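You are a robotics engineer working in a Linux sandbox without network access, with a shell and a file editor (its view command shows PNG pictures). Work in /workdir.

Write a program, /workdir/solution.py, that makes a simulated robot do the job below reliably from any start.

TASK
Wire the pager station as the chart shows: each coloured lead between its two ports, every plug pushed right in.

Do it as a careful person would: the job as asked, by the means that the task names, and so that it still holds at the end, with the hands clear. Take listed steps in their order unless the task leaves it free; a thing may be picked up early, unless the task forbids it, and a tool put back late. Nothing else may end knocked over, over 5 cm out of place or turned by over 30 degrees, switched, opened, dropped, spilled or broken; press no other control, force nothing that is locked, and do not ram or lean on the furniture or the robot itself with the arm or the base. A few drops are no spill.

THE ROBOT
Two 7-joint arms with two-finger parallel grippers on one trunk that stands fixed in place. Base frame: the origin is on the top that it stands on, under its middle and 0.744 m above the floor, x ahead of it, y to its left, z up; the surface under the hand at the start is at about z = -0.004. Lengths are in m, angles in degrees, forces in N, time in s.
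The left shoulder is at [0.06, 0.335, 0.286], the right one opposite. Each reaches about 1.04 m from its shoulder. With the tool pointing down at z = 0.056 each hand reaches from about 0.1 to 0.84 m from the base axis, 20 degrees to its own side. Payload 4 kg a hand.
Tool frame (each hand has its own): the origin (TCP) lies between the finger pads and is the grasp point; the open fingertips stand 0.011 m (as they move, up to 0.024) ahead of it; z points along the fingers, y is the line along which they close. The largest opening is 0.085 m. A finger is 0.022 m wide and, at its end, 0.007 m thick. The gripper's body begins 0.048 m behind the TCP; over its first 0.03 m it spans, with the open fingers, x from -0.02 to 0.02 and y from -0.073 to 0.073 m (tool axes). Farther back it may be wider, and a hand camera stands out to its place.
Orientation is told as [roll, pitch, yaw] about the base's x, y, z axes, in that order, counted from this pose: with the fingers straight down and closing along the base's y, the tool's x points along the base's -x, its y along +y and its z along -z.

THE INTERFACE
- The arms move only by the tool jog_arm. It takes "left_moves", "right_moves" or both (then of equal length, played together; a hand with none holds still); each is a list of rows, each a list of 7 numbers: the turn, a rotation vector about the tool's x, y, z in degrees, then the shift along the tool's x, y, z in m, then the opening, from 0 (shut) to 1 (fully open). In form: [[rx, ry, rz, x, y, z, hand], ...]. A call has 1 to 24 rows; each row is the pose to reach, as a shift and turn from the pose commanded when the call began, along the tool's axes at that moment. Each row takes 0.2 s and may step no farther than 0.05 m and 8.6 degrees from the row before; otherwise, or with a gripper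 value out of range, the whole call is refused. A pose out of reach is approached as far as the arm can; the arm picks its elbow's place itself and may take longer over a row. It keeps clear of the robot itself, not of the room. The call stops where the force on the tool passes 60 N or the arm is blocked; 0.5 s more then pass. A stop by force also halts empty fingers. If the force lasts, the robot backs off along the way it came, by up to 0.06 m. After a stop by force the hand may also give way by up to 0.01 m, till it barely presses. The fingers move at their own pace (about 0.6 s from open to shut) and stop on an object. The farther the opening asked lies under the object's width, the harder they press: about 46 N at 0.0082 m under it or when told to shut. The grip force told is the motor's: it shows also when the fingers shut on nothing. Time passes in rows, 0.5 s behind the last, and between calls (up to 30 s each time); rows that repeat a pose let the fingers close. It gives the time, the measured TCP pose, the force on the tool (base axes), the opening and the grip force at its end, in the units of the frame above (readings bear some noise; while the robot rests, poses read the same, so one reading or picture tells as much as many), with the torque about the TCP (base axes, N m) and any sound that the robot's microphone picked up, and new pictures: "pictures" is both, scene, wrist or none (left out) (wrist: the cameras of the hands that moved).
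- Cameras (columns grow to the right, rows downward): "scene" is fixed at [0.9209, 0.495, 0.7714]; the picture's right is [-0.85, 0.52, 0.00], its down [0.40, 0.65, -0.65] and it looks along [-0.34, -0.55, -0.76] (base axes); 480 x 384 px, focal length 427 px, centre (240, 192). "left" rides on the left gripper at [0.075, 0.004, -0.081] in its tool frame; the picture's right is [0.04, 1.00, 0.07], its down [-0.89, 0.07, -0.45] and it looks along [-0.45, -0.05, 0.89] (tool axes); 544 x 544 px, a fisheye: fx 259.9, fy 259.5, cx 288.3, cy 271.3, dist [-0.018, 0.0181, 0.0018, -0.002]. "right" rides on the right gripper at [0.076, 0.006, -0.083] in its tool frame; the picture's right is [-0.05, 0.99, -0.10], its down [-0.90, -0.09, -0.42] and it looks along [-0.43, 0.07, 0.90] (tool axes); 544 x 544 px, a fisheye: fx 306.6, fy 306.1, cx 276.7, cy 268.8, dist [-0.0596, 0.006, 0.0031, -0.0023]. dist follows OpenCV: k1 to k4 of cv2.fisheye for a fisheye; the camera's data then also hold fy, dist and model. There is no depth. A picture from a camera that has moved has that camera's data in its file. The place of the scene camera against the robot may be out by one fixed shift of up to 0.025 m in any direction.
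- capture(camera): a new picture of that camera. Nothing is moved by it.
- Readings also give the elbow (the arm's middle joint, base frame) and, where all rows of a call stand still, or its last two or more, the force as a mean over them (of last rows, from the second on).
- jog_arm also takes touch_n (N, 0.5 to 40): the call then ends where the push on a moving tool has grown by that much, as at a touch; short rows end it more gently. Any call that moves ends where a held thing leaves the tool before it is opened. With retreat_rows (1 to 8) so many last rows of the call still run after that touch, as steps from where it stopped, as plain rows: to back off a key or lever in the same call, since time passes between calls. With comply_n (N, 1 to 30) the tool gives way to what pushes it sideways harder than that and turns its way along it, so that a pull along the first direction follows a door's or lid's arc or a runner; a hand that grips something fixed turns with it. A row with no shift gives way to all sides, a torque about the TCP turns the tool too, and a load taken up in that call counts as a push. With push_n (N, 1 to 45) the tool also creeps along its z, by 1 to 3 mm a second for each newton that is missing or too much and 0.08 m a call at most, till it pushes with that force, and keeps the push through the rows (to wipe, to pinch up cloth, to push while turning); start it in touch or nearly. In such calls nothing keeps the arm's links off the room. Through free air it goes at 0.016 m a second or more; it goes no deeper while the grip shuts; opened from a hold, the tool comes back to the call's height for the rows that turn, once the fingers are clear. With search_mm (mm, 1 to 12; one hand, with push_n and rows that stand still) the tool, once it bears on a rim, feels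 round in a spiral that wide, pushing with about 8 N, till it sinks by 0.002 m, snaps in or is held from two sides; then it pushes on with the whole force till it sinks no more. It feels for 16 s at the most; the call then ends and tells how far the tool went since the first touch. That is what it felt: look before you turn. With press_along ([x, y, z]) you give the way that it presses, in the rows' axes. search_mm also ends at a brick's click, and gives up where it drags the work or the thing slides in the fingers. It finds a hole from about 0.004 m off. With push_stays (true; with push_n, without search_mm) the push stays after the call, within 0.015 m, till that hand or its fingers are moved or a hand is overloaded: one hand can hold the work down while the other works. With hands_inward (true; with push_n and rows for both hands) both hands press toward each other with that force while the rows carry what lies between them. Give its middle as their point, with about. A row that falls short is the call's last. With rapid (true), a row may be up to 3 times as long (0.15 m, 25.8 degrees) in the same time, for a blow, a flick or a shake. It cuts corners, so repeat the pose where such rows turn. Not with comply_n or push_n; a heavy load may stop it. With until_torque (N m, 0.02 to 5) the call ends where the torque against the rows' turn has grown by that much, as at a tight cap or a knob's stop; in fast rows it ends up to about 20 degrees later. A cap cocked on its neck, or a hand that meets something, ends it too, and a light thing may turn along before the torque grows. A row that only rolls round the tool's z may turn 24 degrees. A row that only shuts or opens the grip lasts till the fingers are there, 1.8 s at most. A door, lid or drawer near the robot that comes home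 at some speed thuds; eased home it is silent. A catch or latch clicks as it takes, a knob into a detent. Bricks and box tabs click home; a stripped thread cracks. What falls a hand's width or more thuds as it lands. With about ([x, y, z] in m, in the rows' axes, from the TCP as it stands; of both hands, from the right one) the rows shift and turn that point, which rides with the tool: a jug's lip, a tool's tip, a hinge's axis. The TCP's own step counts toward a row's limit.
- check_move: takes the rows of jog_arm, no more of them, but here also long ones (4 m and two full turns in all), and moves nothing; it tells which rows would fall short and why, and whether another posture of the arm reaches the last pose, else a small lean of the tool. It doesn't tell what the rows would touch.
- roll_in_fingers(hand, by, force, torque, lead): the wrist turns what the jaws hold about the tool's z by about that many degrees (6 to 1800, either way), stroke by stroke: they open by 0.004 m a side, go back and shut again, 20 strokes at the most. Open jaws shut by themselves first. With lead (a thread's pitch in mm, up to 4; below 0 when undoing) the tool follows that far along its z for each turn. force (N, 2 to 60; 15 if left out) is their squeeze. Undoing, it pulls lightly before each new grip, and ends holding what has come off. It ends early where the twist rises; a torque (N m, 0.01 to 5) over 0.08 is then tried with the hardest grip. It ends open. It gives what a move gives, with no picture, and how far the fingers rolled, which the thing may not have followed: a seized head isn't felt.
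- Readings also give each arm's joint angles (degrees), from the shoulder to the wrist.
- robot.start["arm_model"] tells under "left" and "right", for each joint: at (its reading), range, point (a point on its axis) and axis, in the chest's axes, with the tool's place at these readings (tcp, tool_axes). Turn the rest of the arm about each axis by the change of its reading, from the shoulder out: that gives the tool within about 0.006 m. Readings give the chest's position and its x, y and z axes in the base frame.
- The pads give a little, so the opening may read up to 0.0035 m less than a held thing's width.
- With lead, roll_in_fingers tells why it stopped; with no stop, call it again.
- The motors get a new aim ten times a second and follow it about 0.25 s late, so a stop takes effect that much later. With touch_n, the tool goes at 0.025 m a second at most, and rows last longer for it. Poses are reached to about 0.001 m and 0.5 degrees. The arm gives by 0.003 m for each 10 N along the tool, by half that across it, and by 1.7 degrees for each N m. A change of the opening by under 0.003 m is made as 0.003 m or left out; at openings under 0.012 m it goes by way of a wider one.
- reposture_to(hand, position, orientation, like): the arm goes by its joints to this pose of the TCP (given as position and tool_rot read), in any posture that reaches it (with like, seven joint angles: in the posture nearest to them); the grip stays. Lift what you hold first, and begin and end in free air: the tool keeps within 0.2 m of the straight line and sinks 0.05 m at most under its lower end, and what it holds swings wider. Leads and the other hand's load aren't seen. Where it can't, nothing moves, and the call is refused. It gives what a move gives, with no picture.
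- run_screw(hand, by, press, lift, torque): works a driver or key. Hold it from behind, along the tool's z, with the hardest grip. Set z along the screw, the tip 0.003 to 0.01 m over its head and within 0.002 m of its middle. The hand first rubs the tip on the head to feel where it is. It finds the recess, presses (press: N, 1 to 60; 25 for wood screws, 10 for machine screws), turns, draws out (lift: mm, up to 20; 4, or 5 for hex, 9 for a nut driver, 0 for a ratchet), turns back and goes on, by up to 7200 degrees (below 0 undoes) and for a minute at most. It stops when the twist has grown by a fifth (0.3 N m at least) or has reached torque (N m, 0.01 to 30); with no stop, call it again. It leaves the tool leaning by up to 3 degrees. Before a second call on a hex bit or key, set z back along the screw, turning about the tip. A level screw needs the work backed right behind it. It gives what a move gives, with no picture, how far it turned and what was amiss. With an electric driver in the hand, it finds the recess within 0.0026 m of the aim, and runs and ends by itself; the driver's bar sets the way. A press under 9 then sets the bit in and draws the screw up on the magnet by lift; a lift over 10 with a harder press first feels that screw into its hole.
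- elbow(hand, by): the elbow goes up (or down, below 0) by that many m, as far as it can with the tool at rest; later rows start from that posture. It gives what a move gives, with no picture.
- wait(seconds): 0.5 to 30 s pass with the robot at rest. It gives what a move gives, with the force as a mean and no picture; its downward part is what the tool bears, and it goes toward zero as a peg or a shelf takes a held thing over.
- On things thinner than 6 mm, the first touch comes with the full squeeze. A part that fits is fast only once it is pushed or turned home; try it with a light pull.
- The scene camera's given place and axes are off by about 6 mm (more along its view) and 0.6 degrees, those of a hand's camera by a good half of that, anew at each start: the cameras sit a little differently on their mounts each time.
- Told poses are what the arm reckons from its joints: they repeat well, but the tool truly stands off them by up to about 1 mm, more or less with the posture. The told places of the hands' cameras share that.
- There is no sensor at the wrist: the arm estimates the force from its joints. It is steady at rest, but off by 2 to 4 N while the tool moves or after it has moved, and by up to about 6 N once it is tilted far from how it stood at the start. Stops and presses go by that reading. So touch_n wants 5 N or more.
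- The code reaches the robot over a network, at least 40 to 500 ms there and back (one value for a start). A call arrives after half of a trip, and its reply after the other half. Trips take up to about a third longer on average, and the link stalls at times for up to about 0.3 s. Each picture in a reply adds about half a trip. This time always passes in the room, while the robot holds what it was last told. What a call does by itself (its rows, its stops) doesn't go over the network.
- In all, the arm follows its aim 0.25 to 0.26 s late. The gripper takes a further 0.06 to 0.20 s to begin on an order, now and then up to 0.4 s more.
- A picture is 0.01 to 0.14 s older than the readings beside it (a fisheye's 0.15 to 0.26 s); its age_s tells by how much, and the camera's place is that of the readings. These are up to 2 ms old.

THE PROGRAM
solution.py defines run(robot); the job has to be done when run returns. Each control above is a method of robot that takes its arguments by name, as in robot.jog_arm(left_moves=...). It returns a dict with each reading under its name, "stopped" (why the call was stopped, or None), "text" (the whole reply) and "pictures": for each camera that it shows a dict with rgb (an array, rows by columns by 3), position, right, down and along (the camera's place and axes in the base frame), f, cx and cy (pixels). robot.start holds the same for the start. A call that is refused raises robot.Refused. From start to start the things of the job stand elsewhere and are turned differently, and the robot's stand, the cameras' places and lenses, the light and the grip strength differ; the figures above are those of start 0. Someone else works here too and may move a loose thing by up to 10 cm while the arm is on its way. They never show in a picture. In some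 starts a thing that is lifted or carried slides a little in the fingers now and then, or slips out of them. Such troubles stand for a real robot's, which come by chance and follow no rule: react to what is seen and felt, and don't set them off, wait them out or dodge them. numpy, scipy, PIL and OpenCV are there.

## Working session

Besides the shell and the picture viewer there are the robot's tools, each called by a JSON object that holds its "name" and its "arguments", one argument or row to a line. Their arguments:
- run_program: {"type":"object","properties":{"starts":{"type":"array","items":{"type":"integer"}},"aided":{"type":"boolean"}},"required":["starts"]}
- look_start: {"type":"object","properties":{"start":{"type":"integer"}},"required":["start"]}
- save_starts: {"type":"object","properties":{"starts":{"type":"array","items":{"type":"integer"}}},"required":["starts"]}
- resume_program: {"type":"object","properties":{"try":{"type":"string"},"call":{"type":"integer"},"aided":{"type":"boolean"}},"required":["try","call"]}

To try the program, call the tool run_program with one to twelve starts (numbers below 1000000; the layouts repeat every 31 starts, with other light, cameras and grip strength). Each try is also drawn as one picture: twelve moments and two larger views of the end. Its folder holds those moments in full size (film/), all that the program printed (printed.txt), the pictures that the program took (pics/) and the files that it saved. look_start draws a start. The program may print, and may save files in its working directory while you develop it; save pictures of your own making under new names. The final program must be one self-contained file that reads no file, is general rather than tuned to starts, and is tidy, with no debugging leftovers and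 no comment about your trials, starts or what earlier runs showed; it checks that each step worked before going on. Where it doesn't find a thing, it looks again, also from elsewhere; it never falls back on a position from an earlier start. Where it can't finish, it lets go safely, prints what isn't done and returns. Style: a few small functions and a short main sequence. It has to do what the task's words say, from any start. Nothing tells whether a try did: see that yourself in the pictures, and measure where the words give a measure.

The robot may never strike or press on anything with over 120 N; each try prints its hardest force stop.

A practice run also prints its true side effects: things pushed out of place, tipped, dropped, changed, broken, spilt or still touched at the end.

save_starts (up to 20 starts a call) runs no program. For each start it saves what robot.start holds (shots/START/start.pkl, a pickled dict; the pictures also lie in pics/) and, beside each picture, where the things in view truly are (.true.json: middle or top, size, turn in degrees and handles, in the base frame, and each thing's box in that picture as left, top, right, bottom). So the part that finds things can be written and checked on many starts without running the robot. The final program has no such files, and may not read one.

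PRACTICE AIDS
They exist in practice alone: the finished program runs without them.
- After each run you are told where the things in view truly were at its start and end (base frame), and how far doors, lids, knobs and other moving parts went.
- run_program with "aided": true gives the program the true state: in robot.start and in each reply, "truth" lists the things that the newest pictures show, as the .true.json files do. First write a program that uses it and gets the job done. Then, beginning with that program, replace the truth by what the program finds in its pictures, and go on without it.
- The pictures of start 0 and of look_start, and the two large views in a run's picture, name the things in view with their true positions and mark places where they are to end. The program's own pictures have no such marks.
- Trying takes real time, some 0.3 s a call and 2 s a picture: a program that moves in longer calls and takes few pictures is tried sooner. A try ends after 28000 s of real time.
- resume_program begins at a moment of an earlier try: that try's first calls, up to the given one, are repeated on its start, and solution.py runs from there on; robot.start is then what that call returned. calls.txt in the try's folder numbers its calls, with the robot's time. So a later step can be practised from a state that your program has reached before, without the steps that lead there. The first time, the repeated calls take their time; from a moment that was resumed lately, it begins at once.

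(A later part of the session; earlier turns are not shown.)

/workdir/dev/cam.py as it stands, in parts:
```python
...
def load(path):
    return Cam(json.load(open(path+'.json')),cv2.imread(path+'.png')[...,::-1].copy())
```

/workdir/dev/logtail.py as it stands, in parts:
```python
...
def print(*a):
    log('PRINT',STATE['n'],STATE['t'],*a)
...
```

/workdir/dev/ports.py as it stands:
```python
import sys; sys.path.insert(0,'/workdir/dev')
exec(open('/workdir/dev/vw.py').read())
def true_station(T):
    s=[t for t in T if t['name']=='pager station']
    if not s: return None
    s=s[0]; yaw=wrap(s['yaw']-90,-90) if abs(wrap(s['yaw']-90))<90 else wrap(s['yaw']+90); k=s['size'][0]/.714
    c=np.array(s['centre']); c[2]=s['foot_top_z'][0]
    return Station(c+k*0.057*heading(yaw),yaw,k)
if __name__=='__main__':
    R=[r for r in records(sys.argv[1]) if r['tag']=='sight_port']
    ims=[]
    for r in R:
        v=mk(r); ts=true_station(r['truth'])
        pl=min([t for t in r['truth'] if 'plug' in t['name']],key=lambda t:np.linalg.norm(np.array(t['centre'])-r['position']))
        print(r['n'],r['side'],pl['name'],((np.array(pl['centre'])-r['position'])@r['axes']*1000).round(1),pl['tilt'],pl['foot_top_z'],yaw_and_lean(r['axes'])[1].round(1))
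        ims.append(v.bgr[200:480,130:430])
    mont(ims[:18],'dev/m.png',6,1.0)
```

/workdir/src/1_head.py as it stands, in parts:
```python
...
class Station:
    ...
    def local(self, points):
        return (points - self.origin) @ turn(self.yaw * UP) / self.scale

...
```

```bash
cd /workdir && cat src/4_plug.py src/5_hand.py
```

```text
# ---------------------------------------------------------------- finding plugs

def outline_match(view, plug, scale):
    """From 0 to 1, how well the colour's edge in the picture follows this plug's outline."""
    sight = unit(plug.centre - view.position)
    side = unit(np.cross(sight, plug.axis))
    near = np.cross(side, plug.axis) * np.sign(sight @ plug.axis)
    radius, half = scale * PLUG_RADIUS, scale * PLUG_HALF_LENGTH
    angles = np.radians(np.linspace(-70, 70, 10))[:, None]
    rim = half * plug.axis + 0.92 * radius * (np.sin(angles) * side + np.cos(angles) * near)
    flank = np.linspace(-half, half, 10)[1:-1, None] * plug.axis
    taper = np.linspace(0.004, 0.009, 3)[:, None]
    edges = [(rim, plug.axis), (-rim[[0, 1, -2, -1]], -plug.axis)]
    for way in (side, -side):
        edges += [(flank + radius * way, way),
                  (-(half + taper) * plug.axis + scale * (0.004 - 0.17 * taper) * way, way)]
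    points = plug.centre + np.vstack([edge for edge, _ in edges])
    outward = np.vstack([np.broadcast_to(way, edge.shape) for edge, way in edges])
    offsets = np.array([-0.0014, -0.0005, 0.0005, 0.0014])
    seen = view.sample(view.colours[plug.colour], points + offsets[:, None, None] * outward)
    return seen[:2].mean() - seen[2:].mean()


def spot_plugs(view, colour, middle, extent):
    """The plugs of one colour that lie about level with middle and within extent of it."""
    step = 0.0015
    plane = middle + grid(np.arange(-extent[0], extent[0], step), np.arange(-extent[1], extent[1], step), 0)
    mask = view.colours[colour] * view.visible
    top = view.sample(mask, plane)
    thickness = cv2.GaussianBlur(top, (0, 0), 3) - cv2.GaussianBlur(top, (0, 0), 12)
    body = grid(np.linspace(-0.012, 0.012, 7), [-0.0035, 0, 0.0035], 0).reshape(-1, 3)
    tail = grid(np.linspace(-0.028, -0.017, 5), 0, 0)
    ahead = grid([0.02, 0.023, 0.026], [-0.002, 0, 0.002], 0).reshape(-1, 3)
    beside = grid(np.linspace(-0.016, 0.016, 7), [-0.009, 0.009], 0).reshape(-1, 3)
    parts = ((body, 1.0), (tail, 0.3), (ahead, -0.3), (beside, -0.7))
    found = []
    for cell in peaks(thickness, 6, 8):
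        if thickness[cell] < 0.3:
            break
        centres = plane[cell] + grid(*[np.arange(-6, 7) * step] * 2, 0).reshape(-1, 1, 3)
        yaws = np.arange(0, 360, 10)
        turns = turn(yaws[:, None] * UP).transpose(0, 2, 1)[:, None]
        scores = sum(weight * view.sample(mask, centres + part @ turns).mean(axis=-1)
                     for part, weight in parts)
        which_yaw, which_centre = np.unravel_index(scores.argmax(), scores.shape)
        found.append((scores.max(), Plug(colour, centres[which_centre, 0], heading(yaws[which_yaw]))))
    return [(score, plug) for score, plug in found if score > 0.85]


def best_apart(scored, count):
    """The best of the scored plugs, each taken once."""
    plugs = []
    for _, plug in sorted(scored, key=lambda entry: -entry[0]):
        if all(np.linalg.norm(plug.centre - other.centre) > 0.02 for other in plugs):
            plugs.append(plug)
    return plugs[:count]


def fit_plug(views, plug, scale):
    """The plug's place, height and slope from views on either side of it, and how well they fit."""
    def plug_of(x, y, z, yaw, pitch):
        return Plug(plug.colour, np.array([x, y, z]), heading(yaw, pitch))

    def match(parameters):
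        return np.mean([outline_match(view, plug_of(*parameters), scale) for view in views])

    best, fit = maximise(match, [*plug.centre, yaw_of(plug.axis), 0], [0.001, 0.001, 0.0015, 4, 4])
    return plug_of(*best), fit


# ---------------------------------------------------------------- moving

class Hand:
    """One arm with its gripper and camera."""

    def __init__(self, robot, side):
        self.robot, self.side = robot, side
        self.sign = 1 if side == "left" else -1
        self.shoulder = np.array([0.06, 0.335 * self.sign, 0.286])
        self.camera_shift = np.zeros(3)
        self.table = 0.0
        self.held = None        # the plug between the fingers, in the tool's frame
        self._read(robot.start)
        self.opening = min(self.width, FULL_OPENING)

    def _read(self, reply):
        self.position = np.array(reply[self.side + "_position"])
        angles = Rotation.from_euler("xyz", reply[self.side + "_tool_rot"], degrees=True)
        self.axes = angles.as_matrix() @ attitude(0)
        self.force = np.array(reply[self.side + "_wrist_force"])
        self.width = reply[self.side + "_width"]
        self.last_joint = reply[self.side + "_joint angles"][6]

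    def jog(self, poses, **options):
        """Runs through poses (position, axes), counted from the last reading."""
        rows = [[*Rotation.from_matrix(self.axes.T @ axes).as_rotvec(degrees=True),
                 *(position - self.position) @ self.axes, self.opening / FULL_OPENING]
                for position, axes in poses]
        reply = self.robot.jog_arm(**{self.side + "_moves": np.array(rows).tolist()}, **options)
        self._read(reply)
        return reply

    def shift(self, by, rows=1, **options):
        return self.jog([(self.position + by * (row + 1) / rows, self.axes) for row in range(rows)],
                        **options)

    def grip(self, opening):
        self.opening = opening
        self.shift(0 * UP)

    def look(self):
        return View(self.shift(0 * UP, pictures="wrist")["pictures"][self.side], self)

    def reaching(self, position, axes):
        """The axes, leaning no more than it takes to keep the wrist within reach."""
        leans = grid(np.arange(-20, 21, 2), np.arange(-36, 37, 2), 0).reshape(-1, 3)
        leaning = axes @ turn(leans)
        reach = np.linalg.norm(position - WRIST * leaning[:, :, 2] - self.shoulder, axis=1)
        strain = 300 * np.maximum(reach, EASY_REACH) + 5000 * np.maximum(reach, FULL_REACH)
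        return leaning[np.argmin(abs(leans) @ (3, 1, 0) + strain)]

    def _path(self, position, axes, step):
        """A straight path that turns the way round which the last joint has room for."""
        (yaw, lean), (end_yaw, end_lean) = yaw_and_lean(self.axes), yaw_and_lean(axes)
        bearing, end_bearing = yaw_of(self.position - self.shoulder), yaw_of(position - self.shoulder)
        joint = wrap(180 - self.sign * (yaw - bearing), self.last_joint - 180)
        end_joint = 180 - self.sign * (end_yaw - end_bearing)
        nearest = wrap(end_joint, joint - 180)
        end_joint = nearest if abs(nearest - joint) < 25 else wrap(end_joint, -165)
        spin = end_bearing - bearing - self.sign * (end_joint - joint)
        rows = 1 + int(max(np.linalg.norm(position - self.position) / step,
                           (abs(spin) + np.linalg.norm(end_lean - lean)) / 7.5))
        return [(self.position + part * (position - self.position),
                 attitude(yaw + part * spin, lean + part * (end_lean - lean)))
                for part in np.arange(1, rows + 1) / rows]

    def move(self, position, axes=None, step=0.04, within=0.004, **options):
        """Goes to a pose and corrects what is left over."""
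        axes = self.axes if axes is None else axes
        for _ in range(5):
            stopped = self.jog(self._path(position, axes, step)[:24], **options)["stopped"]
            miss = np.linalg.norm(position - self.position)
            twist = np.degrees(Rotation.from_matrix(self.axes.T @ axes).magnitude())
            if stopped or (miss < within and twist < 1.5):
                break
        if miss > 0.005 or twist > 3:
            raise Setback(f"the {self.side} hand did not get to its place")

    def hover(self, position, axes, **options):
        self.move(position, self.reaching(position, axes), **options)
```

```bash
cd /workdir && cat src/6_job.py; cat dev/build.sh dev/logtail.py dev/lg.sh dev/mv.sh
```

```text
# ---------------------------------------------------------------- the job

class Job:
    """What is known of the table, and the steps that wire the station."""

    def __init__(self, robot):
        self.hands = self.left, self.right = Hand(robot, "left"), Hand(robot, "right")
        self.station = self.chart = None
        self.views = []
        self.seated = set()
        self.attempts = dict.fromkeys(COLOURS, 0)

    def other(self, hand):
        return self.left if hand is self.right else self.right

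    def open_ports(self):
        return [index for index in range(len(PORTS)) if index not in self.seated]

    def make_room(self, hand, place):
        """Sends the other hand aside if it is near the place where this one is going."""
        other = self.other(hand)
        if other.sign * (other.position[1] - place[1]) < 0.25:
            other.move(np.array([0.45, place[1] + 0.32 * other.sign, 0.28]), attitude(180))

    # ------------------------------------------------------------ looking

    def survey(self):
        """Both hands look down at the table and find the station."""
        frame = self.station or Station(np.array([0.44, 0.0, 0.0]), 0.0)
        for ahead, aside in np.roll([(0.08, 0.22), (0.13, 0.26), (0.04, 0.19)], -max(self.attempts.values()), 0):
            for hand in self.hands:
                hand.opening = FULL_OPENING
                hand.hover(frame.at([ahead, aside * hand.sign, 0.27]), attitude(frame.yaw + 180, -8 * frame.along))
            self.views = [hand.look() for hand in self.hands]
            station = find_station(self.views, (self.left.table + self.right.table) / 2)
            if station:
                self.station = station
                return
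        raise Setback("the station is not to be seen")

    def free_spot(self, near):
        """A place on the table in front of the station, with no lead on it."""
        step = 0.002
        area = self.station.at(grid(np.arange(0.03, 0.3, step), np.arange(-0.45, 0.45, step), 0))
        taken = np.max([view.sample(view.leads * view.visible, area) for view in self.views], axis=0) > 0.3
        room = ndimage.distance_transform_edt(np.pad(~taken, 1), step)[1:-1, 1:-1]
        worth = np.minimum(room, 0.05) - 0.12 * np.linalg.norm(area - near, axis=-1)
        return area[peaks(worth, 1, 1)[0]]

    def calibrate(self, hand):
        """Finds how the hand's camera sits, and the table's height by touch."""
        station, axes = self.station, attitude(self.station.yaw + 180)
        for ahead in (0.18, 0.22, 0.15):
            hand.hover(station.at([ahead, 0.2 * hand.sign, 0.09]), axes)
            shift = camera_shift(hand.look(), hand)
            if shift is not None:
                hand.camera_shift = hand.camera_shift + shift
                break
        spot = self.free_spot(station.at([0.14, 0.15 * hand.sign, 0]))
        self.make_room(hand, spot)
        hand.move(spot + CARRY_HEIGHT * UP, axes)
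        hand.opening = 0
        hand.move(spot + 0.05 * UP, axes)
        if not hand.shift(-0.048 * UP, rows=24, touch_n=6)["stopped"]:
            raise Setback("the table was not felt")
        hand.table = hand.position[2] - FINGERTIP
        hand.move(spot + 0.2 * UP, axes)

    def read_chart(self):
        station = self.station
        hand = self.left if station.origin[1] > 0 else self.right
        hand.opening = FULL_OPENING
        self.make_room(hand, station.origin)
        for ahead, aside, lean in ((-0.07, 0, 15), (-0.03, 0.04, 15), (-0.08, 0.02, 8)):
            hand.move(station.at([ahead, aside * hand.sign, 0.28]), attitude(station.yaw, lean * station.along))
            self.chart = chart_colours(hand.look(), station)
            if self.chart:
                return
        raise Setback("the chart cannot be read")

    def in_port(self, index):
        """The plug that belongs in this port, as it sits there."""
        outward = self.station.outward
        return Plug(self.chart[index], self.station.port(index) + PLUG_HALF_LENGTH * outward, -outward)

    def occupied(self, index):
        plug = self.in_port(index)
        view = min(self.views, key=lambda view: np.linalg.norm(view.position - plug.centre))
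        body = grid(np.linspace(-0.011, 0.005, 6), [-0.003, 0, 0.003], 0)
        return max(view.sample(view.colours[plug.colour], plug.at(body + (0, aside, 0))).mean()
                   for aside in (-0.003, 0, 0.003)) > 0.65

    def without_seated(self, view):
        for index in self.seated:
            view.hide(self.in_port(index).at(grid([-0.024, 0.05], [-0.008, 0.008], [-0.004, 0.004])))
        return view

    def loose_plugs(self, colour, count):
        station = self.station
        found = [(score - 0.5 * np.linalg.norm(plug.centre - view.position), plug) for view in self.views
                 for score, plug in spot_plugs(view, colour, station.at([0.2, 0, PLUG_RADIUS]), (0.33, 0.62))]
        return best_apart(found, count)

    def choose(self):
        """The plug that is best taken next, and its port."""
        for index in self.open_ports():
            if self.occupied(index):
                return self.in_port(index), index
        for view in self.views:
            self.without_seated(view).hide(self.station.at(grid([-0.6, -0.3, -0.02], np.linspace(-0.35, 0.35, 5), 0)))
        choices = []
        for colour in COLOURS:
            ports = [index for index in self.open_ports() if self.chart[index] == colour]
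            for plug in self.loose_plugs(colour, len(ports)) if ports else ():
                view = min(self.views, key=lambda view: np.linalg.norm(view.position - plug.centre))
                for index in ports:
                    way = abs((self.station.port(index) - plug.centre) @ self.station.along)
                    cost = 5 * clutter([view], plug, GRIP_PLACE) + way + 0.3 * len(ports) + 0.3 * self.attempts[colour]
                    choices.append((cost, plug, index))
        if not choices:
            self.attempts = {colour: count + 1 for colour, count in self.attempts.items()}
            raise Setback("no plug for the open ports is to be seen")
        return min(choices, key=lambda choice: choice[0])[1:]

    def examine(self, hand, plug):
        """Looks at a plug from close by on either side; returns it as it lies, and the views."""
        views = []
        for aside in (0.065, -0.065):
            place = plug.at([-0.005, aside, 0]) * (1, 1, 0) + (hand.table + 0.095) * UP
            hand.hover(place, attitude(yaw_of(plug.axis)))
            views.append(self.without_seated(hand.look()))
        fits = [fit_plug(views, seen, self.station.scale) for view in views
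                for seen in best_apart(spot_plugs(view, plug.colour, plug.centre, (0.02, 0.02)), 1)]
        plug, fit = max(fits, key=lambda entry: entry[1], default=(plug, 0))
        log('fit', plug, fit)
        if fit < 0.3:
            raise Setback(f"the {plug.colour} plug is not where it was")
        if plug.centre[2] < hand.table + PLUG_RADIUS + 0.0015 and abs(plug.axis[2]) < 0.1:
            plug = Plug(plug.colour, plug.centre * (1, 1, 0) + (hand.table + PLUG_RADIUS) * UP, heading(yaw_of(plug.axis)))
        return plug, views

    # ------------------------------------------------------------ handling

    def grasp(self, hand, plug, views):
        """Takes the plug where the fingers have room; notes how it lies in the tool's frame."""
        along = min(np.arange(-0.017, 0.018, 0.002),
                    key=lambda along: clutter(views, plug, along) + 4 * abs(along - GRIP_PLACE))
        point = plug.at([along, 0, 0])
        axes = hand.reaching(point + 0.02 * UP, attitude(yaw_of(plug.axis)))
        position = point - (FINGERTIP - 0.006) * axes[:, 2]
        lowest = position[2] - abs(axes[2]) @ (PAD_HALF_WIDTH, PLUG_OPENING / 2 + 0.007, FINGERTIP)
        position = position + max(hand.table + 0.001 - lowest, 0) * UP
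        hand.opening = PLUG_OPENING
        hand.move(position * (1, 1, 0) + (hand.table + CARRY_HEIGHT) * UP, axes)
        hand.move(position + 0.02 * UP, axes, touch_n=10)
        hand.move(position, axes, step=0.004, within=0.0012, touch_n=8)
        hand.grip(0)
        centre, axis = (plug.centre - hand.position) @ hand.axes, plug.axis @ hand.axes
        hand.held = Plug(plug.colour, centre * (1, 0, 1), unit(axis * (1, 0, 1)))
        log('grasp', along, [round(float(clutter(views, plug, a)), 3) for a in (along, GRIP_PLACE)], hand.held, hand.width)
        self.check_grip(hand)

    def check_grip(self, hand):
        if abs(hand.width - 2 * PLUG_RADIUS) > 0.0018:
            raise Setback(f"the {hand.held.colour} plug is not properly between the fingers")

    def carry(self, hand, place, yaw):
        """Lifts the plug and takes it over a place, slowly, so that a caught cord is felt."""
        height = (hand.table + CARRY_HEIGHT) * UP
        hand.move(hand.position * (1, 1, 0) + height, touch_n=CORD_FORCE)
        self.make_room(hand, place)
        hand.hover(place * (1, 1, 0) + height, attitude(yaw), touch_n=CORD_FORCE)

    def put_down(self, hand):
        """Lowers what the hand holds to the table and lets go of it."""
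        if hand.width > 0.002:
            drop = max(hand.position[2] - hand.table - FINGERTIP - 0.003, 0)
            hand.shift(-drop * UP, rows=8, touch_n=8)
        self.let_go(hand)

    def let_go(self, hand):
        hand.grip(PLUG_OPENING + 0.006)
        hand.held = None

    def stand_back(self):
        """Empties the hands and lifts them clear."""
        for hand in self.hands:
            if hand.held:
                if self.station.local(hand.position)[0] < 0.07 and hand.width > 0.002:
                    hand.shift(0.06 * self.station.outward, rows=4, touch_n=30)
                self.put_down(hand)
        for hand in self.hands:
            if hand.position[2] < 0.16:
                hand.shift((0.17 - hand.position[2]) * UP, rows=6)

    def pose_for(self, hand, front):
        """The hand's pose that holds its plug square to the station, with the body's front there."""
        level = turn(swing(hand.held.axis, np.array([-1.0, 0, 0])))
        axes = attitude(self.station.yaw + 180, SAG * self.station.along) @ level
        return front - axes @ (hand.held.centre + PLUG_HALF_LENGTH * hand.held.axis), axes

    def sight_port(self, hand, index):
        """Looks past the held plug at the port; returns the port's mouth."""
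        station = self.station
        for aside in (0.06, -0.06, 0.075):
            hand.move(*self.pose_for(hand, station.at([0.03, PORTS[index] + aside * hand.sign, 0.075])))
            self.check_grip(hand)
            mouth = find_port(hand.look(), station, index)
            log('port', index, None if mouth is None else (station.local(mouth) - station.local(station.port(index))) * 1000)
            if mouth is not None:
                return mouth
        raise Setback(f"port {index + 1} is not where it was")

    def hold_station(self, hand, index):
        """Presses the station down on a bare part of its top, beside the port."""
        station = self.station
        tops = BARE_TOPS[hand.sign * (BARE_TOPS - PORTS[index]) > 0.105]
        spot = station.at([-0.035, tops[np.argmin(abs(tops - PORTS[index]))], STATION_HEIGHT])
        axes = attitude(station.yaw + 180, -20 * hand.sign * station.outward)
        touching = spot - FINGERTIP * axes[:, 2]
        hand.opening = 0
        hand.move(touching + 0.09 * UP + 0.03 * hand.sign * station.along, axes)
        hand.move(touching + 0.015 * UP, axes, step=0.025)
        if not hand.shift(-0.025 * UP, rows=8, touch_n=8)["stopped"]:
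            raise Setback("the station's top was not felt")
        log('top', (hand.position - touching) * 1000)
        hand.shift(0 * UP, rows=5, push_n=HOLD_DOWN_FORCE, push_stays=True, press_along=(-UP @ hand.axes).tolist())

    def pushes(self, hand):
        """Feels for the hole, then pushes ever harder and rocks the plug; yields each reading."""
        outward, free = self.station.outward, hand.force
        front = (hand.held.centre + PLUG_HALF_LENGTH * hand.held.axis).tolist()
        yield hand.shift(0 * UP, rows=3, push_n=SEATING_FORCES[0], search_mm=7, about=front,
                         press_along=(-outward @ hand.axes).tolist())
        for force in SEATING_FORCES[1:]:
            for _ in range(8):
                if (hand.force - free) @ outward < force:
                    yield hand.shift(-0.0035 * outward)
            for angle in np.repeat([2.5, -2.5, -2.5, 2.5], 4):
                yield hand.jog([(hand.position, turn(angle * self.station.along) @ hand.axes)], about=front)

    def plug_in(self, hand, index):
        station = self.station
        self.carry(hand, station.at([0.06, PORTS[index], 0]), station.yaw + 180)
        mouth = self.sight_port(hand, index)
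        self.hold_station(self.other(hand), index)
        position, axes = self.pose_for(hand, mouth + 0.026 * station.outward - 0.001 * UP)
        hand.move(position + 0.04 * UP + 0.005 * station.outward, axes)
        hand.move(position, axes, step=0.015, within=0.001)
        self.check_grip(hand)
        free, n = hand.force, STATE['n']
        snapped = any("snap" in str(reading.get("heard")) for reading in self.pushes(hand))
        log('snap', snapped, STATE['n'] - n, station.local(hand.position + hand.axes @ (hand.held.centre + PLUG_HALF_LENGTH * hand.held.axis)) * 1000 - station.local(mouth) * 1000, Rotation.from_matrix(hand.axes @ axes.T).as_rotvec(degrees=True).round(1), hand.force)
        hand.shift(GIVE * max((hand.force - free) @ station.outward, 0) * station.outward, rows=2)
        if not snapped:
            raise Setback(f"the {hand.held.colour} plug did not snap into port {index + 1}")
        self.seated.add(index)
        self.attempts[hand.held.colour] = 0
        self.let_go(hand)

    def handle(self, plug, index):
        """Takes a plug and plugs it in, or first lays it where it can be taken better."""
        own = self.left if PORTS[index] > 0.06 else self.right
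        hand = own if np.linalg.norm((plug.centre - own.shoulder)[:2]) < 0.85 else self.other(own)
        self.attempts[plug.colour] += 1
        self.make_room(hand, plug.centre)
        self.grasp(hand, *self.examine(hand, plug))
        if hand is own and -0.011 < hand.held.centre[0] < 0.0015 and -0.14 < hand.held.axis[2] < 0.3:
            self.plug_in(hand, index)
        else:
            spot = self.free_spot((plug.centre + self.station.at([0.16, PORTS[index], 0])) / 2)
            self.carry(hand, spot, yaw_of(plug.axis))
            self.put_down(hand)


def clutter(views, plug, along):
    """How much of the room for the fingers is taken by leads, for a grip at this place on the plug."""
    beside = np.arange(0.009, 0.02, 0.001)
    room = plug.at(grid(along + np.arange(-0.013, 0.0131, 0.001), np.r_[-beside, beside], -0.002))
    return np.min([view.sample(view.leads, room).mean() for view in views])


def run(robot):
    job = Job(robot)
    for _ in range(ROUNDS):
        try:
            job.stand_back()
            job.survey()
            if not job.chart:
                for hand in job.hands:
                    job.calibrate(hand)
                job.read_chart()
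                continue
            job.seated = set(filter(job.occupied, job.seated))
            if not job.open_ports():
                print("All leads are plugged in.")
                return
            job.handle(*job.choose())
        except (Setback, robot.Refused) as trouble:
            print(f"Looking again: {trouble}.")
    job.stand_back()
    print("Not done: no plug is seated in port", ", ".join(str(index + 1) for index in job.open_ports()))
#!/bin/bash
cd /workdir && cat src/*.py dev/logtail.py > solution.py && [ -n "$1" ] && echo "$1" >> solution.py; python3 -c "import ast;ast.parse(open('/workdir/solution.py').read())"


# ---- development only
import pickle, time
np.set_printoptions(suppress=True, precision=4, linewidth=200)
def log(*a):
    with open('log.txt','a') as f: f.write(' '.join(('%.4f'%x if isinstance(x,float) else str(x)) for x in a)+'\n')
STATE={'n':0,'t':0,'views':0}
_jog=Hand.jog
def _jog2(self,poses,**o):
    r=_jog(self,poses,**o); STATE['n']+=1; STATE['t']=r['time_s']; STATE['reply']=r
    ex=[l[:150] for l in r['text'].split('\n') if not l.startswith(('left_','right_','chest','time_s','right joints','left joints'))]
    with open('moves.txt','a') as f: f.write(f"{STATE['n']} t={r['time_s']} {self.side[0]} n={len(poses)} {self.position} err={((self.position-poses[-1][0])*1000).round(1)} {r[self.side+'_tool_rot']} F={self.force} w={self.width} J={np.round(r[self.side+'_joint angles']).astype(int)} {o or ''} {ex or ''}\n")
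    return r
Hand.jog=_jog2
_look=Hand.look
def _look2(self):
    v=_look(self); v.n=STATE['n']
    with open('views.pkl','ab') as f: pickle.dump(dict(n=v.n,t=STATE['t'],side=self.side,pic={k:(x if k!='rgb' else cv2.imencode('.png',x)[1]) for k,x in v.lens.items()},position=self.position,axes=self.axes,width=self.width,shift=self.camera_shift,table=self.table,truth=STATE['reply'].get('truth'),tag=__import__('sys')._getframe(1).f_code.co_name),f)
    return v
Hand.look=_look2
import builtins
def print(*a):
    log('PRINT',STATE['n'],STATE['t'],*a)
def _wrap(name):
    f=getattr(Job,name)
    def g(self,*a):
        t=time.process_time()
        try:
            r=f(self,*a)
        finally:
            if name=='survey': log('survey n',STATE['n'],'t',STATE['t'],self.station,sorted(self.seated))
            if name=='calibrate': log('calib',a[0].side,a[0].camera_shift*1000,a[0].table)
        if name=='choose': log('==== choose',r,'cpu %.1f'%(time.process_time()-t))
        return r
    setattr(Job,name,g)
for _n in ('survey','calibrate','choose'): _wrap(_n)
_run=run
def run(robot):
    try: _run(robot)
    finally:
        L=open('log.txt').read().split('\n')
        builtins.print('t',STATE['t'],'calls',STATE['n'],'|',' | '.join(l[6:].replace('Looking again: ','') for l in L if l.startswith('PRINT'))[:700])
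#!/bin/bash
python3 - "$@" <<'P'
import sys,re
s=open(sys.argv[1]+'/log.txt').read()
s=re.sub(r'\n  push ',' |',s); s=re.sub(r"Plug\(colour='(\w+)', centre=array\((.*?)\), axis=array\((.*?)\)\)",r'\1 \2 \3',s)
s=re.sub(r'np\.float64\((-?\d+\.\d{0,3})\d*\)',r'\1',s); s=re.sub(r'(\.\d)000\b',r'\1',s); s=s.replace('Station(origin=array','').replace(',',''); s=re.sub(' +',' ',s)
print(s)
P
#!/bin/bash
sed -n "$2p" $1/moves.txt | sed -E "s/'(press_along|about)': \[[^]]*\],?//g; s/; the commanded pose.*'(, 'heard|\])/\1/; s/the force on the tool changed by as much as was asked.*/TOUCH/; s/\{'pictures': 'wrist'\}/PIC/" | tr -s ' ' | cut -c1-${3:-260}
```

```bash
cd /workdir && cat dev/exp2.py; cat dev/inhand.py; cat dev/vw.py dev/show.py dev/tops.py; ls runs/012_start10 runs/011_start3 | head -60
```

```text
def run(robot):
    job=Job(robot); job.survey()
    T=STATE['reply']['truth']+robot.start['truth']
    table=min(t['centre'][2] for t in T if 'plug' in t['name'])-0.0053
    for h in job.hands: h.table=table
    st=job.station; st.origin[2]=table
    lead=min([t for t in T if 'lead' in t['name']],key=lambda t:st.local(np.array(t['centre']))[0]); colour=lead['name'].split()[0]
    hand=job.left if colour in('yellow','purple') else job.right
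    hand.hover(st.at([0.18, 0.2 * hand.sign, 0.09]), attitude(st.yaw+180)); hand.camera_shift=camera_shift(hand.look(),hand)
    job.chart=('blue', 'green', 'blue', 'green', 'red', 'red', 'yellow', 'yellow', 'purple', 'purple')
    plug=min(job.loose_plugs(colour,2),key=lambda p:clutter([job.views[hand is job.right]],p,0)); log(lead,plug)
    job.make_room(hand,plug.centre)
    plug,views=job.examine(hand,plug); job.grasp(hand,plug,views)
    u=st.local(plug.centre)[1]; job.hold_station(job.other(hand),int(np.argmin(abs(PORTS-(u-0.05*hand.sign)))))
    hand.shift(0.008*UP); f0=hand.force; s=''; d=unit(plug.axis+st.outward)
    for i in range(26):
        p=hand.position+0.008*d
        r=hand.jog([(p,hand.reaching(p,attitude(yaw_of(plug.axis))))]); f=-(hand.force-f0)@d; s+=' %.0f:%.0f%s'%(st.local(hand.position)[0]*1000,f,r.get('heard') or '')
        if i%8==7: hand.look()
        if f>45 or r['stopped']: s+=str(r['stopped']); break
    log(s); print(colour,s)
    job.put_down(hand); job.stand_back(); job.survey()
import sys; sys.path.insert(0,'/workdir/dev')
from ports import *
E=[]
for run in sys.argv[1:]:
  for r in records(run):
    if r['tag']!='sight_port' or not r['truth']: continue
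    v=mk(r); pl=min([t for t in r['truth'] if 'plug' in t['name']],key=lambda t:np.linalg.norm(np.array(t['centre'])-r['position']))
    col=pl['name'].split()[0]; ax=unit(-r['axes'][:,0]*(1,1,0)); c=np.array(pl['centre'])+ax*(-0.0018 if col in('blue','green') else 0.0003)
    side=r['axes'][:,1]
    def P(a,y,p): return Plug(col,c+a*ax+y*side,turn(p*side)@ax)
    b,f=maximise(lambda x:outline_match(v,P(*x),1.0),[0,0,0],[0.002,0.0005,5])
    E.append((b[0]*1000,b[1]*1000,b[2],f)); print(run[-7:],r['n'],col,np.round(E[-1],1),round(f,2),pl['tilt'],end=' | ')
print(); print(np.mean(E,0),np.std(E,0))
import sys,glob,pickle,types; sys.path.insert(0,'/workdir/dev')
from mont import mont
exec(''.join(open(f).read() for f in sorted(glob.glob('/workdir/src/*.py'))))
np.set_printoptions(suppress=True, precision=4, linewidth=200)
def records(run):
    out=[]
    with open(run+'/views.pkl','rb') as f:
        while True:
            try: out.append(pickle.load(f))
            except EOFError: return out
def mk(r):
    pic=dict(r['pic']); pic['rgb']=cv2.imdecode(pic['rgb'],1)
    h=types.SimpleNamespace(position=r['position'],axes=r['axes'],width=r['width'],camera_shift=r['shift'],table=r['table'],side=r['side'],sign=1 if r['side']=='left' else -1)
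    v=View(pic,h); v.hand=h; v.rec=r; v.bgr=pic['rgb'][...,::-1].copy(); return v
BGR={'red':(0,0,255),'yellow':(0,220,255),'green':(0,200,0),'blue':(255,100,0),'purple':(255,0,200)}
def paint(v):
    im=sum(v.colours[c][...,None]*np.array(BGR[c]) for c in BGR)+((1-v.leads)*v.grey*(0.2+0.3*v.visible))[...,None]
    return np.clip(im,0,255).astype(np.uint8)
"""show.py run lo hi [tag] : raw pictures"""
import sys; sys.path.insert(0,'/workdir/dev')
exec(open('/workdir/dev/vw.py').read())
ims=[]
for spec in sys.argv[1:]:
    run,lo,hi,*tag=spec.split(':')
    for r in records('/workdir/runs/'+run):
        if int(lo)<=r['n']<=int(hi) and (not tag or r['tag'] in tag):
            im=cv2.imdecode(r['pic']['rgb'],1)[60:460,80:480,::-1]
            im=(255*np.clip(im/np.percentile(im,85,axis=(0,1))*0.85,0,1)**0.8).astype(np.uint8).copy()
            cv2.putText(im,f"{run[9:]}:{r['n']} {r['tag']}",(3,18),0,0.6,(0,0,255),2); ims.append(im)
mont(ims,'/workdir/dev/m.png',4,1.0)
"""top views of each survey: tops.py run [first last]"""
import sys; sys.path.insert(0,'/workdir/dev')
exec(open('/workdir/dev/vw.py').read())
import re
run=sys.argv[1]
R=[r for r in records(run) if r['tag']=='survey']
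m=re.search(r'survey.*?array\(\[(.*?)\]\), yaw=(?:np.float64\()?([-\d.]+)',open(run+'/log.txt').read().split('calib')[-1])
st=Station(np.array([float(x) for x in m[1].split(',')]),float(m[2]))
lo,hi=(int(sys.argv[2]),int(sys.argv[3])) if len(sys.argv)>2 else (0,9999)
ims=[]
for a,b in zip(R[::2],R[1::2]):
    if not lo<=b['n']<=hi: continue
    P=st.at(grid(np.arange(0.33,-0.03,-0.0016),np.arange(0.45,-0.45,-0.0016),0.012))
    out=[]
    for r in (a,b):
        v=mk(r); px=np.float32(v.pixels(P)); im=cv2.remap(v.bgr,px[...,0],px[...,1],cv2.INTER_CUBIC)
        out.append(np.clip(im*(190/np.median(im,axis=(0,1))),0,255).astype(np.uint8))
    w=out[0].shape[1]//2; im=np.hstack([out[0][:,:w],out[1][:,w:]]).copy()
    cv2.putText(im,str(b['n']),(3,18),0,0.6,(0,0,0),2); im[:,-2:]=0; ims.append(im)
mont(ims,'/workdir/dev/m.png',3,1.0)
runs/011_start3:
calls.txt
film
film.png
log.txt
moves.txt
pics
printed.txt
solution.py
views.pkl

runs/012_start10:
calls.txt
film
film.png
log.txt
moves.txt
pics
printed.txt
solution.py
views.pkl
```

View /workdir/start0/pics/000_scene.png

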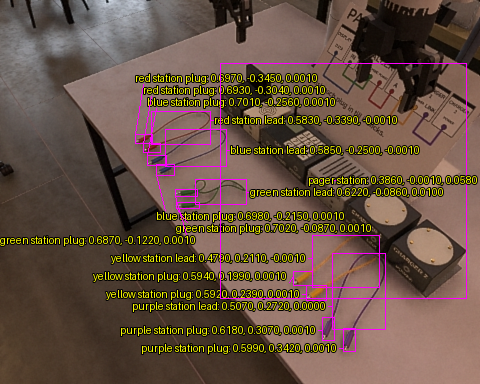

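```bash
cd /workdir && python3 dev/tops.py runs/011_start3 0 330 && dev/lg.sh runs/011_start0 | cut -c1-200 | head -70
```

```text
survey n 6 t 14.8 ([0.4436 0.0071 0. ]) yaw=3.964 scale=0.983) []
calib left [ 1.8863 0.0628 -2.6047] -0.0049
calib right [-2.9356 1.4811 0.9502] -0.0044
survey n 27 t 63.3 ([ 0.4405 0.0041 -0.0046]) yaw=3.795 scale=0.999) []
==== choose (purple [0.6161 0.3064 0.001 ] [0.866 0.5 0. ] 9) cpu 2.5
fit purple [0.6198 0.3045 0.0004] [0.8794 0.4761 0.001 ] 0.8121
grasp -0.0030 [0.0 0.0] purple [-0.0032 -0. 0.0197] [-1. -0. -0.0035] 0.0108
port 9 [ 4.0315 -1.4695 -0. ]
top [-0.2637 -0.6472 5.0142]
snap True 1 [-1.524 -0.671 -0.5166] [-0.1 -2.4 -0.2] [ 0.1 0.5 -2. ]
survey n 54 t 124.1 ([ 0.4413 0.0045 -0.0046]) yaw=4.027 scale=0.999) [9]
==== choose (purple [0.6001 0.345 0.001 ] [0.766 0.6428 0. ] 8) cpu 2.6
fit purple [ 0.6027 0.3428 -0.0001] [0.8064 0.5913 0.0125] 0.8246
grasp -0.0030 [0.0 0.0] purple [-0.0029 0. 0.0198] [-1. -0. -0.0035] 0.0108
port 8 [ 2.9873 -1.6427 0. ]
top [ 0.4676 -0.4371 2.2679]
snap True 1 [ 0.017 -0.572 -0.248] [-0. -2.6 -0.1] [ 1.5 0.5 -2.5]
survey n 81 t 190.3 ([ 0.4404 0.0043 -0.0046]) yaw=3.848 scale=0.999) [8 9]
==== choose (green [ 0.7013 -0.0863 0.001 ] [ 0.9397 -0.342 0. ] 3) cpu 2.1
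fit green [ 0.7009 -0.0881 0.0009] [ 0.9196 -0.3929 -0.0052] 0.8621
grasp -0.0030 [0.0 0.0] green [-0.0027 -0. 0.0201] [-1. -0. -0.0052] 0.0116
port 3 [ 2.6846 -1.1514 0. ]
top [ 0.2086 -0.3133 2.1708]
snap True 1 [-1.3596 -0.907 -0.4695] [ 0.5 -2. -0.4] [-0.3 -0.1 1. ]
survey n 108 t 252.5 ([ 0.4407 0.0044 -0.0046]) yaw=3.914 scale=0.999) [3 8 9]
==== choose (green [ 0.6506 -0.101 0.001 ] [ 0.866 -0.5 0. ] 1) cpu 1.9
fit green [ 0.6522 -0.1039 0.0003] [ 0.8373 -0.5467 -0.0069] 0.7685
grasp -0.0030 [0.0 0.0] green [-0.0027 0. 0.0198] [-1. -0. 0.0035] 0.0104
port 1 [ 1.3661 -2.2182 -0. ]
top [ 0.6629 -0.724 1.9735]
snap True 1 [-1.2307 -0.1232 -0.0741] [ 0.9 -2.6 -0.1] [ 0. 1.1 -1.4]
survey n 135 t 313.1 ([ 0.441 0.0044 -0.0046]) yaw=3.998 scale=0.998) [1 3 8 9]
==== choose (blue [ 0.7018 -0.2567 0.001 ] [1. 0. 0.] 0) cpu 1.2
fit blue [ 0.7002 -0.2578 0.0007] [ 0.9965 0.0838 -0.0044] 0.8554
grasp -0.0030 [0.0 0.0] blue [-0.003 0. 0.0192] [-1. 0. -0.0017] 0.0108
port 0 [ 0. -1.8 0. ]
top [0.1549 0.5506 3.5971]
snap True 1 [-0.2878 -0.5977 0.3388] [ 0.2 -1.7 -0.2] [-0.5 0.3 1.3]
survey n 165 t 380.3 ([ 0.4405 0.0042 -0.0046]) yaw=3.784 scale=0.999) [0 1 3 8 9]
==== choose (blue [ 0.6984 -0.2112 0.001 ] [ 0.9397 -0.342 0. ] 2) cpu 1.2
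fit blue [ 0.6989 -0.2127 0.001 ] [ 0.9358 -0.3527 0.002 ] 0.8641
grasp -0.0030 [0.0 0.0] blue [-0.0024 -0. 0.0204] [-1. -0. 0.0052] 0.0112
port 2 [ 1.8947 -1.6092 0. ]
top [-0.3747 -0.417 1.8544]
snap True 1 [-0.7135 -0.6218 -0.1215] [ 1.1 -2.4 -0.3] [ 0.1 0.4 -0.8]
survey n 193 t 443.9 ([ 0.4406 0.0041 -0.0046]) yaw=3.925 scale=0.999) [0 1 2 3 8 9]
==== choose (yellow [0.5936 0.2003 0.001 ] [0.9848 0.1736 0. ] 7) cpu 0.4
fit yellow [0.5952 0.1976 0.0008] [0.9905 0.1321 0.037 ] 0.7160
grasp -0.0030 [0.0 0.0] yellow [-0.0032 0. 0.0193] [-1. 0. -0.0018] 0.0108
port 7 [ 4.0329 -2.0224 0. ]
top [ 0.3413 -0.2881 3.9493]
snap True 1 [-1.8171 -0.3909 -0.5734] [-0.5 -2. -0. ] [ 1.3 0.7 -1.9]
survey n 223 t 501.4 ([ 0.4415 0.0038 -0.0046]) yaw=3.813 scale=0.998) [0 1 2 3 7 8 9]
==== choose (yellow [0.5883 0.2296 0.001 ] [0.9848 0.1736 0. ] 6) cpu 0.6
fit yellow [0.5916 0.2255 0.0008] [0.9925 0.1224 0.0019] 0.6860
grasp -0.0030 [0.0 0.0] yellow [-0.0031 -0. 0.0195] [-1. -0. -0.0017] 0.0112
port 6 [ 3.8146 -1.568 0. ]
top [ 0.9308 -0.6566 3.5865]
snap True 1 [-2.1827 -0.4741 -0.5955] [-0.7 -1.9 0.3] [ 1.7 0.8 -2.7]
survey n 254 t 562.1 ([ 0.4422 0.0037 -0.0046]) yaw=3.560 scale=0.998) [0 1 2 3 6 7 8 9]
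==== choose (red [ 0.6926 -0.3054 0.001 ] [1. 0. 0.] 4) cpu 0.3
fit red [ 0.6946 -0.3054 0.0007] [ 0.996 0.0889 -0.0013] 0.8733
grasp -0.0030 [0.0 0.0] red [-0.0029 0. 0.02 ] [-1. 0. 0.0052] 0.0112
port 4 [ 2.4281 -1.592 0. ]
top [ 0.5179 -0.7202 3.481 ]
snap True 6 [-0.8514 -0.0365 0.0376] [ 1.2 -3.6 -0.7] [19.2 4.5 -6.7]
survey n 292 t 639.6 ([ 0.4422 0.0036 -0.0046]) yaw=3.590 scale=0.998) [0 1 2 3 4 6 7 8 9]
==== choose (red [ 0.658 -0.2769 0.001 ] [ 0.6428 -0.766 0. ] 5) cpu 0.4
fit red [ 0.6571 -0.279 -0.0001] [ 0.5874 -0.8093 -0.0066] 0.8218
grasp -0.0030 [0.0 0.0] red [-0.003 0. 0.0199] [-1. 0. -0.0017] 0.0108
```

View /workdir/dev/m.png

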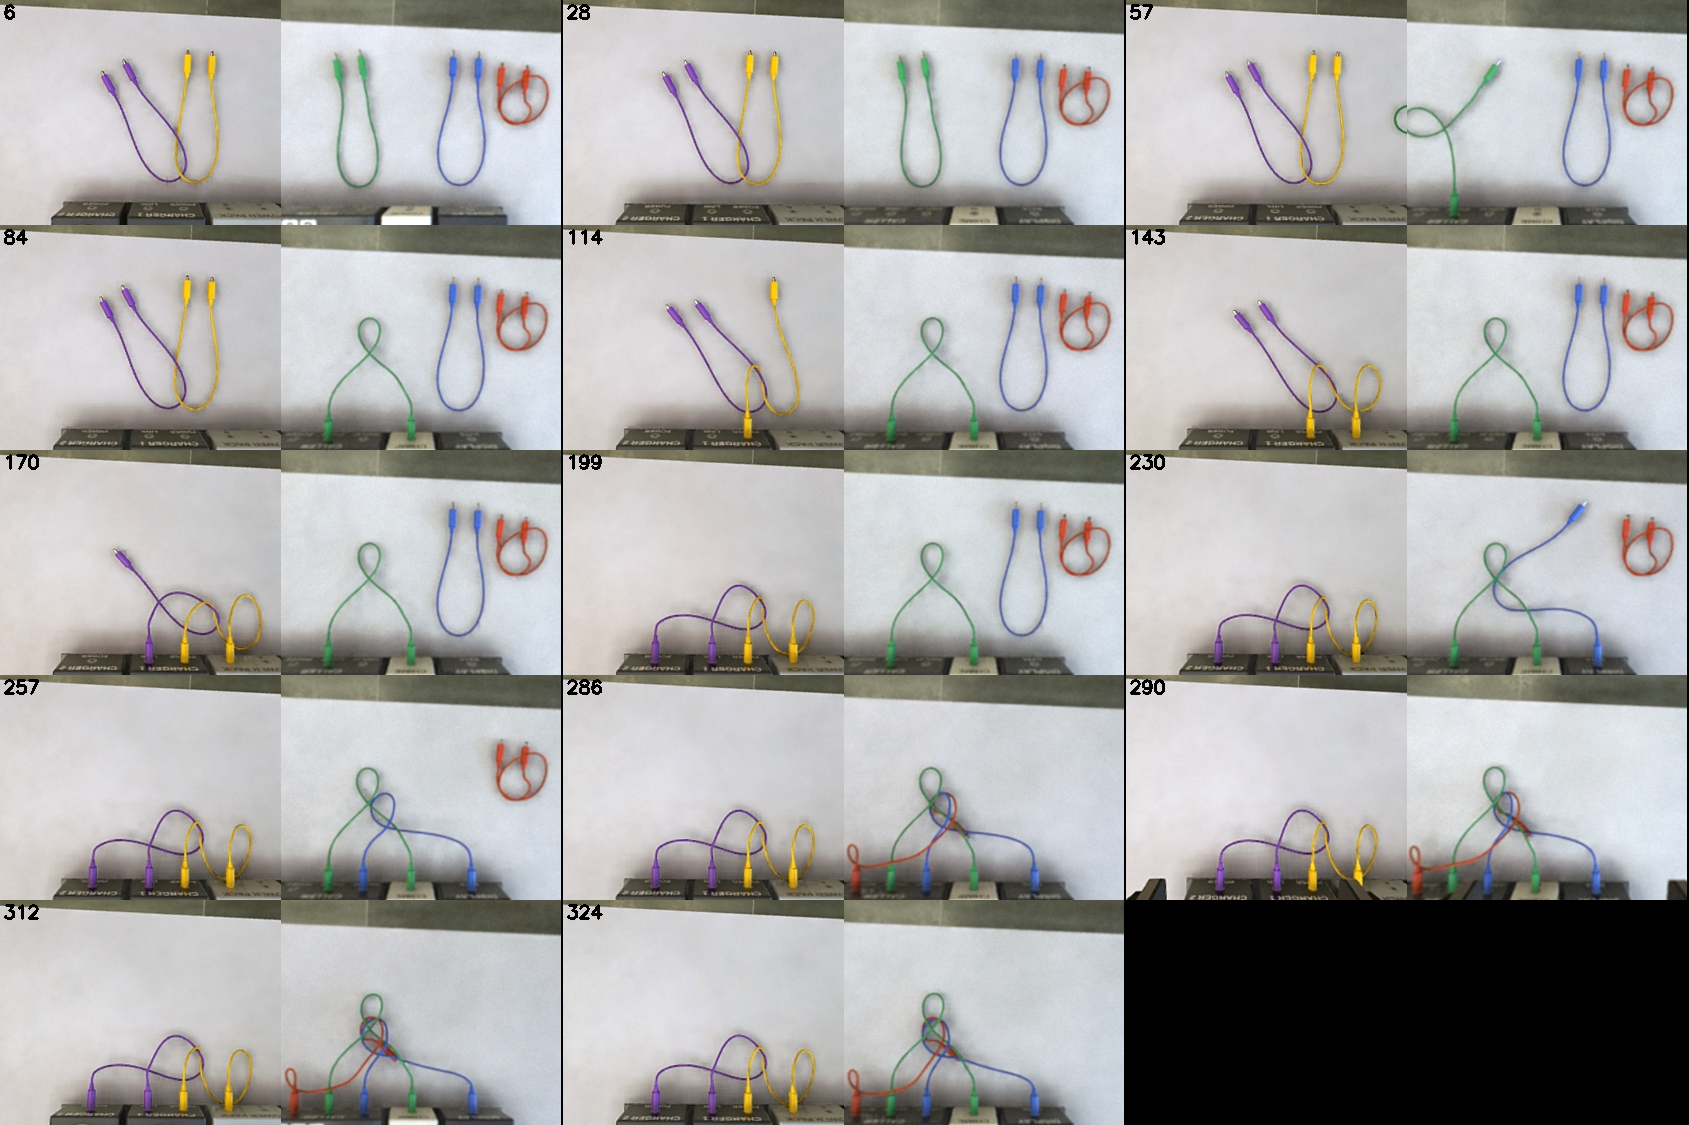

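```bash
cd /workdir && nproc && sed -n 1,25p dev/ports.py && python3 - <<'P'
import json,glob
f=glob.glob('shots/3/**/*.true.json',recursive=True); print(f)
print(json.dumps(json.load(open([x for x in f if 'scene' in x][0])))[:900])
P
```

```text
2
import sys; sys.path.insert(0,'/workdir/dev')
exec(open('/workdir/dev/vw.py').read())
def true_station(T):
    s=[t for t in T if t['name']=='pager station']
    if not s: return None
    s=s[0]; yaw=wrap(s['yaw']-90,-90) if abs(wrap(s['yaw']-90))<90 else wrap(s['yaw']+90); k=s['size'][0]/.714
    c=np.array(s['centre']); c[2]=s['foot_top_z'][0]
    return Station(c+k*0.057*heading(yaw),yaw,k)
if __name__=='__main__':
    R=[r for r in records(sys.argv[1]) if r['tag']=='sight_port']
    ims=[]
    for r in R:
        v=mk(r); ts=true_station(r['truth'])
        pl=min([t for t in r['truth'] if 'plug' in t['name']],key=lambda t:np.linalg.norm(np.array(t['centre'])-r['position']))
        print(r['n'],r['side'],pl['name'],((np.array(pl['centre'])-r['position'])@r['axes']*1000).round(1),pl['tilt'],pl['foot_top_z'],yaw_and_lean(r['axes'])[1].round(1))
        ims.append(v.bgr[200:480,130:430])
    mont(ims[:18],'dev/m.png',6,1.0)
['shots/3/pics/000_scene.true.json', 'shots/3/pics/000_right.true.json', 'shots/3/pics/000_left.true.json']
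{"time_s": 0.0, "things": [{"name": "blue station lead", "centre": [0.624, -0.251, -0.001], "corners": [[0.716, -0.265, 0.002], [0.713, -0.224, 0.002], [0.553, -0.232, -0.002], [0.555, -0.275, -0.002]], "top_z": 0.005, "box": [187, 132, 244, 163]}, {"name": "blue station plug", "centre": [0.737, -0.222, 0.002], "size": [0.011, 0.011, 0.052], "yaw": 94.0, "tilt": 90, "foot_top_z": [-0.004, 0.008], "box": [176, 162, 193, 170]}, {"name": "blue station plug", "centre": [0.74, -0.263, 0.002], "size": [0.011, 0.011, 0.052], "yaw": 94.0, "tilt": 90, "foot_top_z": [-0.006, 0.009], "box": [170, 152, 187, 160]}, {"name": "green station lead", "centre": [0.603, -0.081, 0.0], "corners": [[0.698, -0.081, 0.001], [0.688, -0.043, 0.001], [0.527, -0.076, 0.0], [0.536, -0.113, -0.002]], "top_z": 0.004, "box": [218, 171, 276, 210]}, {"name": "green station plug", "centre": [0.711, -0.037, 0.001], "size": 
```

```bash
cd /workdir && python3 - <<'P'
import json,glob,sys
sys.path.insert(0,'dev')
from ports import *
import collections
D=collections.defaultdict(list)
for s in range(31):
    T=json.load(open(f'shots/{s}/pics/000_scene.true.json'))['things']; st=true_station(T)
    for t in T:
        if 'plug' in t['name']:
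            c=t['name'].split()[0]; p=np.array(t['centre']); sh=np.array([0.06,0.335 if c in('yellow','purple') else -0.335])
            D[c].append([*st.local(p)[:2],np.linalg.norm(p[:2]-sh),s])
for c,v in D.items():
    v=np.array(v); print(c,len(v),'x',np.percentile(v[:,0],[0,25,50,100]).round(2),'y',np.percentile(v[:,1],[0,25,50,75,100]).round(2),'d',np.percentile(v[:,2],[0,25,50,75,100]).round(2),v[v[:,2].argmax(),3],v[v[:,0].argmin(),3])
P
```

```text
Traceback (most recent call last):
  File "<stdin>", line 11, in <module>
AttributeError: 'NoneType' object has no attribute 'local'
```

```bash
cd /workdir && cat > /tmp/a.py <<'P'
import json,glob,sys
sys.path.insert(0,'dev')
from ports import *
import collections
D=collections.defaultdict(list)
for s in range(31):
    T=json.load(open(f'shots/{s}/pics/000_scene.true.json'))['things']; st=true_station(T+json.load(open(f'shots/{s}/pics/000_left.true.json'))['things']+json.load(open(f'shots/{s}/pics/000_right.true.json'))['things'])
    if not st: continue
    L=[]
    for t in T:
        if 'plug' in t['name']:
            c=t['name'].split()[0]; p=np.array(t['centre']); sh=np.array([0.06,0.335 if c in('yellow','purple') else -0.335])
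            D[c].append([*st.local(p)[:2],np.linalg.norm(p[:2]-sh),s]); L.append(f"{c[0]}{st.local(p)[0]*100:.0f}")
    print(s,st.origin[:2].round(2),round(st.yaw),' '.join(L[::2]),end=' | ')
print()
for c,v in D.items():
    v=np.array(v); print(c,len(v),'x',np.percentile(v[:,0],[0,25,50,100]).round(2),'y',np.percentile(v[:,1],[0,25,50,75,100]).round(2),'d',np.percentile(v[:,2],[0,25,50,75,100]).round(2),v[v[:,2].argmax(),3],v[v[:,0].argmin(),3])
P
python3 /tmp/a.py
```

```text
0 [0.44 0.  ] 4 b24 g25 r23 y17 p18 | 3 [0.48 0.02] 7 b23 g22 r21 y23 p19 | 6 [0.44 0.12] 16 b26 g24 r18 y24 p24 | 7 [ 0.48 -0.04] 3 b24 g22 r25 y24 p22 | 9 [0.49 0.02] -16 b16 g25 r26 y16 p19 | 10 [0.5  0.02] -11 b25 g13 r25 y26 p26 | 11 [ 0.45 -0.02] -10 b23 g21 r21 y23 p23 | 12 [0.49 0.01] 3 b15 g22 r26 y15 p15 | 13 [ 0.49 -0.04] -12 b19 g26 r22 y20 p24 | 14 [0.51 0.  ] 8 b16 g23 r18 y16 p24 | 15 [ 0.5  -0.05] -14 b24 g24 r20 y20 p22 | 16 [0.47 0.08] 6 b23 g23 r19 y18 p26 | 17 [ 0.49 -0.03] 5 b24 g13 r18 y16 p26 | 19 [ 0.47 -0.05] 4 b24 g18 r23 y13 p17 | 20 [0.5  0.06] -17 b26 g24 r25 y23 p19 | 21 [ 0.47 -0.04] -6 b23 g20 r22 y16 p23 | 22 [ 0.5  -0.03] -12 b12 g20 r20 y20 p17 | 23 [ 0.52 -0.02] -3 b24 g24 r21 y20 p18 | 24 [ 0.49 -0.09] 4 b24 g26 r21 y13 p17 | 25 [0.52 0.08] 10 b17 g19 r24 y24 p20 | 26 [ 0.49 -0.06] -7 b11 g22 r23 y24 p26 | 28 [0.48 0.06] -1 b15 g22 r23 y16 p21 | 29 [ 0.45 -0.18] -9 b18 g24 r27 y27 p20 | 30 [ 0.49 -0.01] 13 b26 g28 r24 y22 p19 | 
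blue 48 x [0.11 0.17 0.23 0.26] y [-0.34 -0.27 -0.24 -0.2  -0.09] d [0.5  0.58 0.64 0.69 0.75] 30.0 26.0
green 48 x [0.11 0.2  0.23 0.28] y [-0.25 -0.15 -0.12 -0.09 -0.04] d [0.51 0.62 0.67 0.71 0.79] 30.0 10.0
red 48 x [0.17 0.2  0.23 0.28] y [-0.41 -0.35 -0.32 -0.29 -0.22] d [0.54 0.6  0.64 0.67 0.76] 25.0 17.0
yellow 48 x [0.12 0.16 0.2  0.27] y [0.02 0.15 0.17 0.2  0.26] d [0.54 0.59 0.65 0.71 0.78] 29.0 19.0
purple 48 x [0.15 0.19 0.21 0.26] y [0.12 0.28 0.31 0.34 0.39] d [0.53 0.58 0.65 0.7  0.76] 10.0 12.0
```

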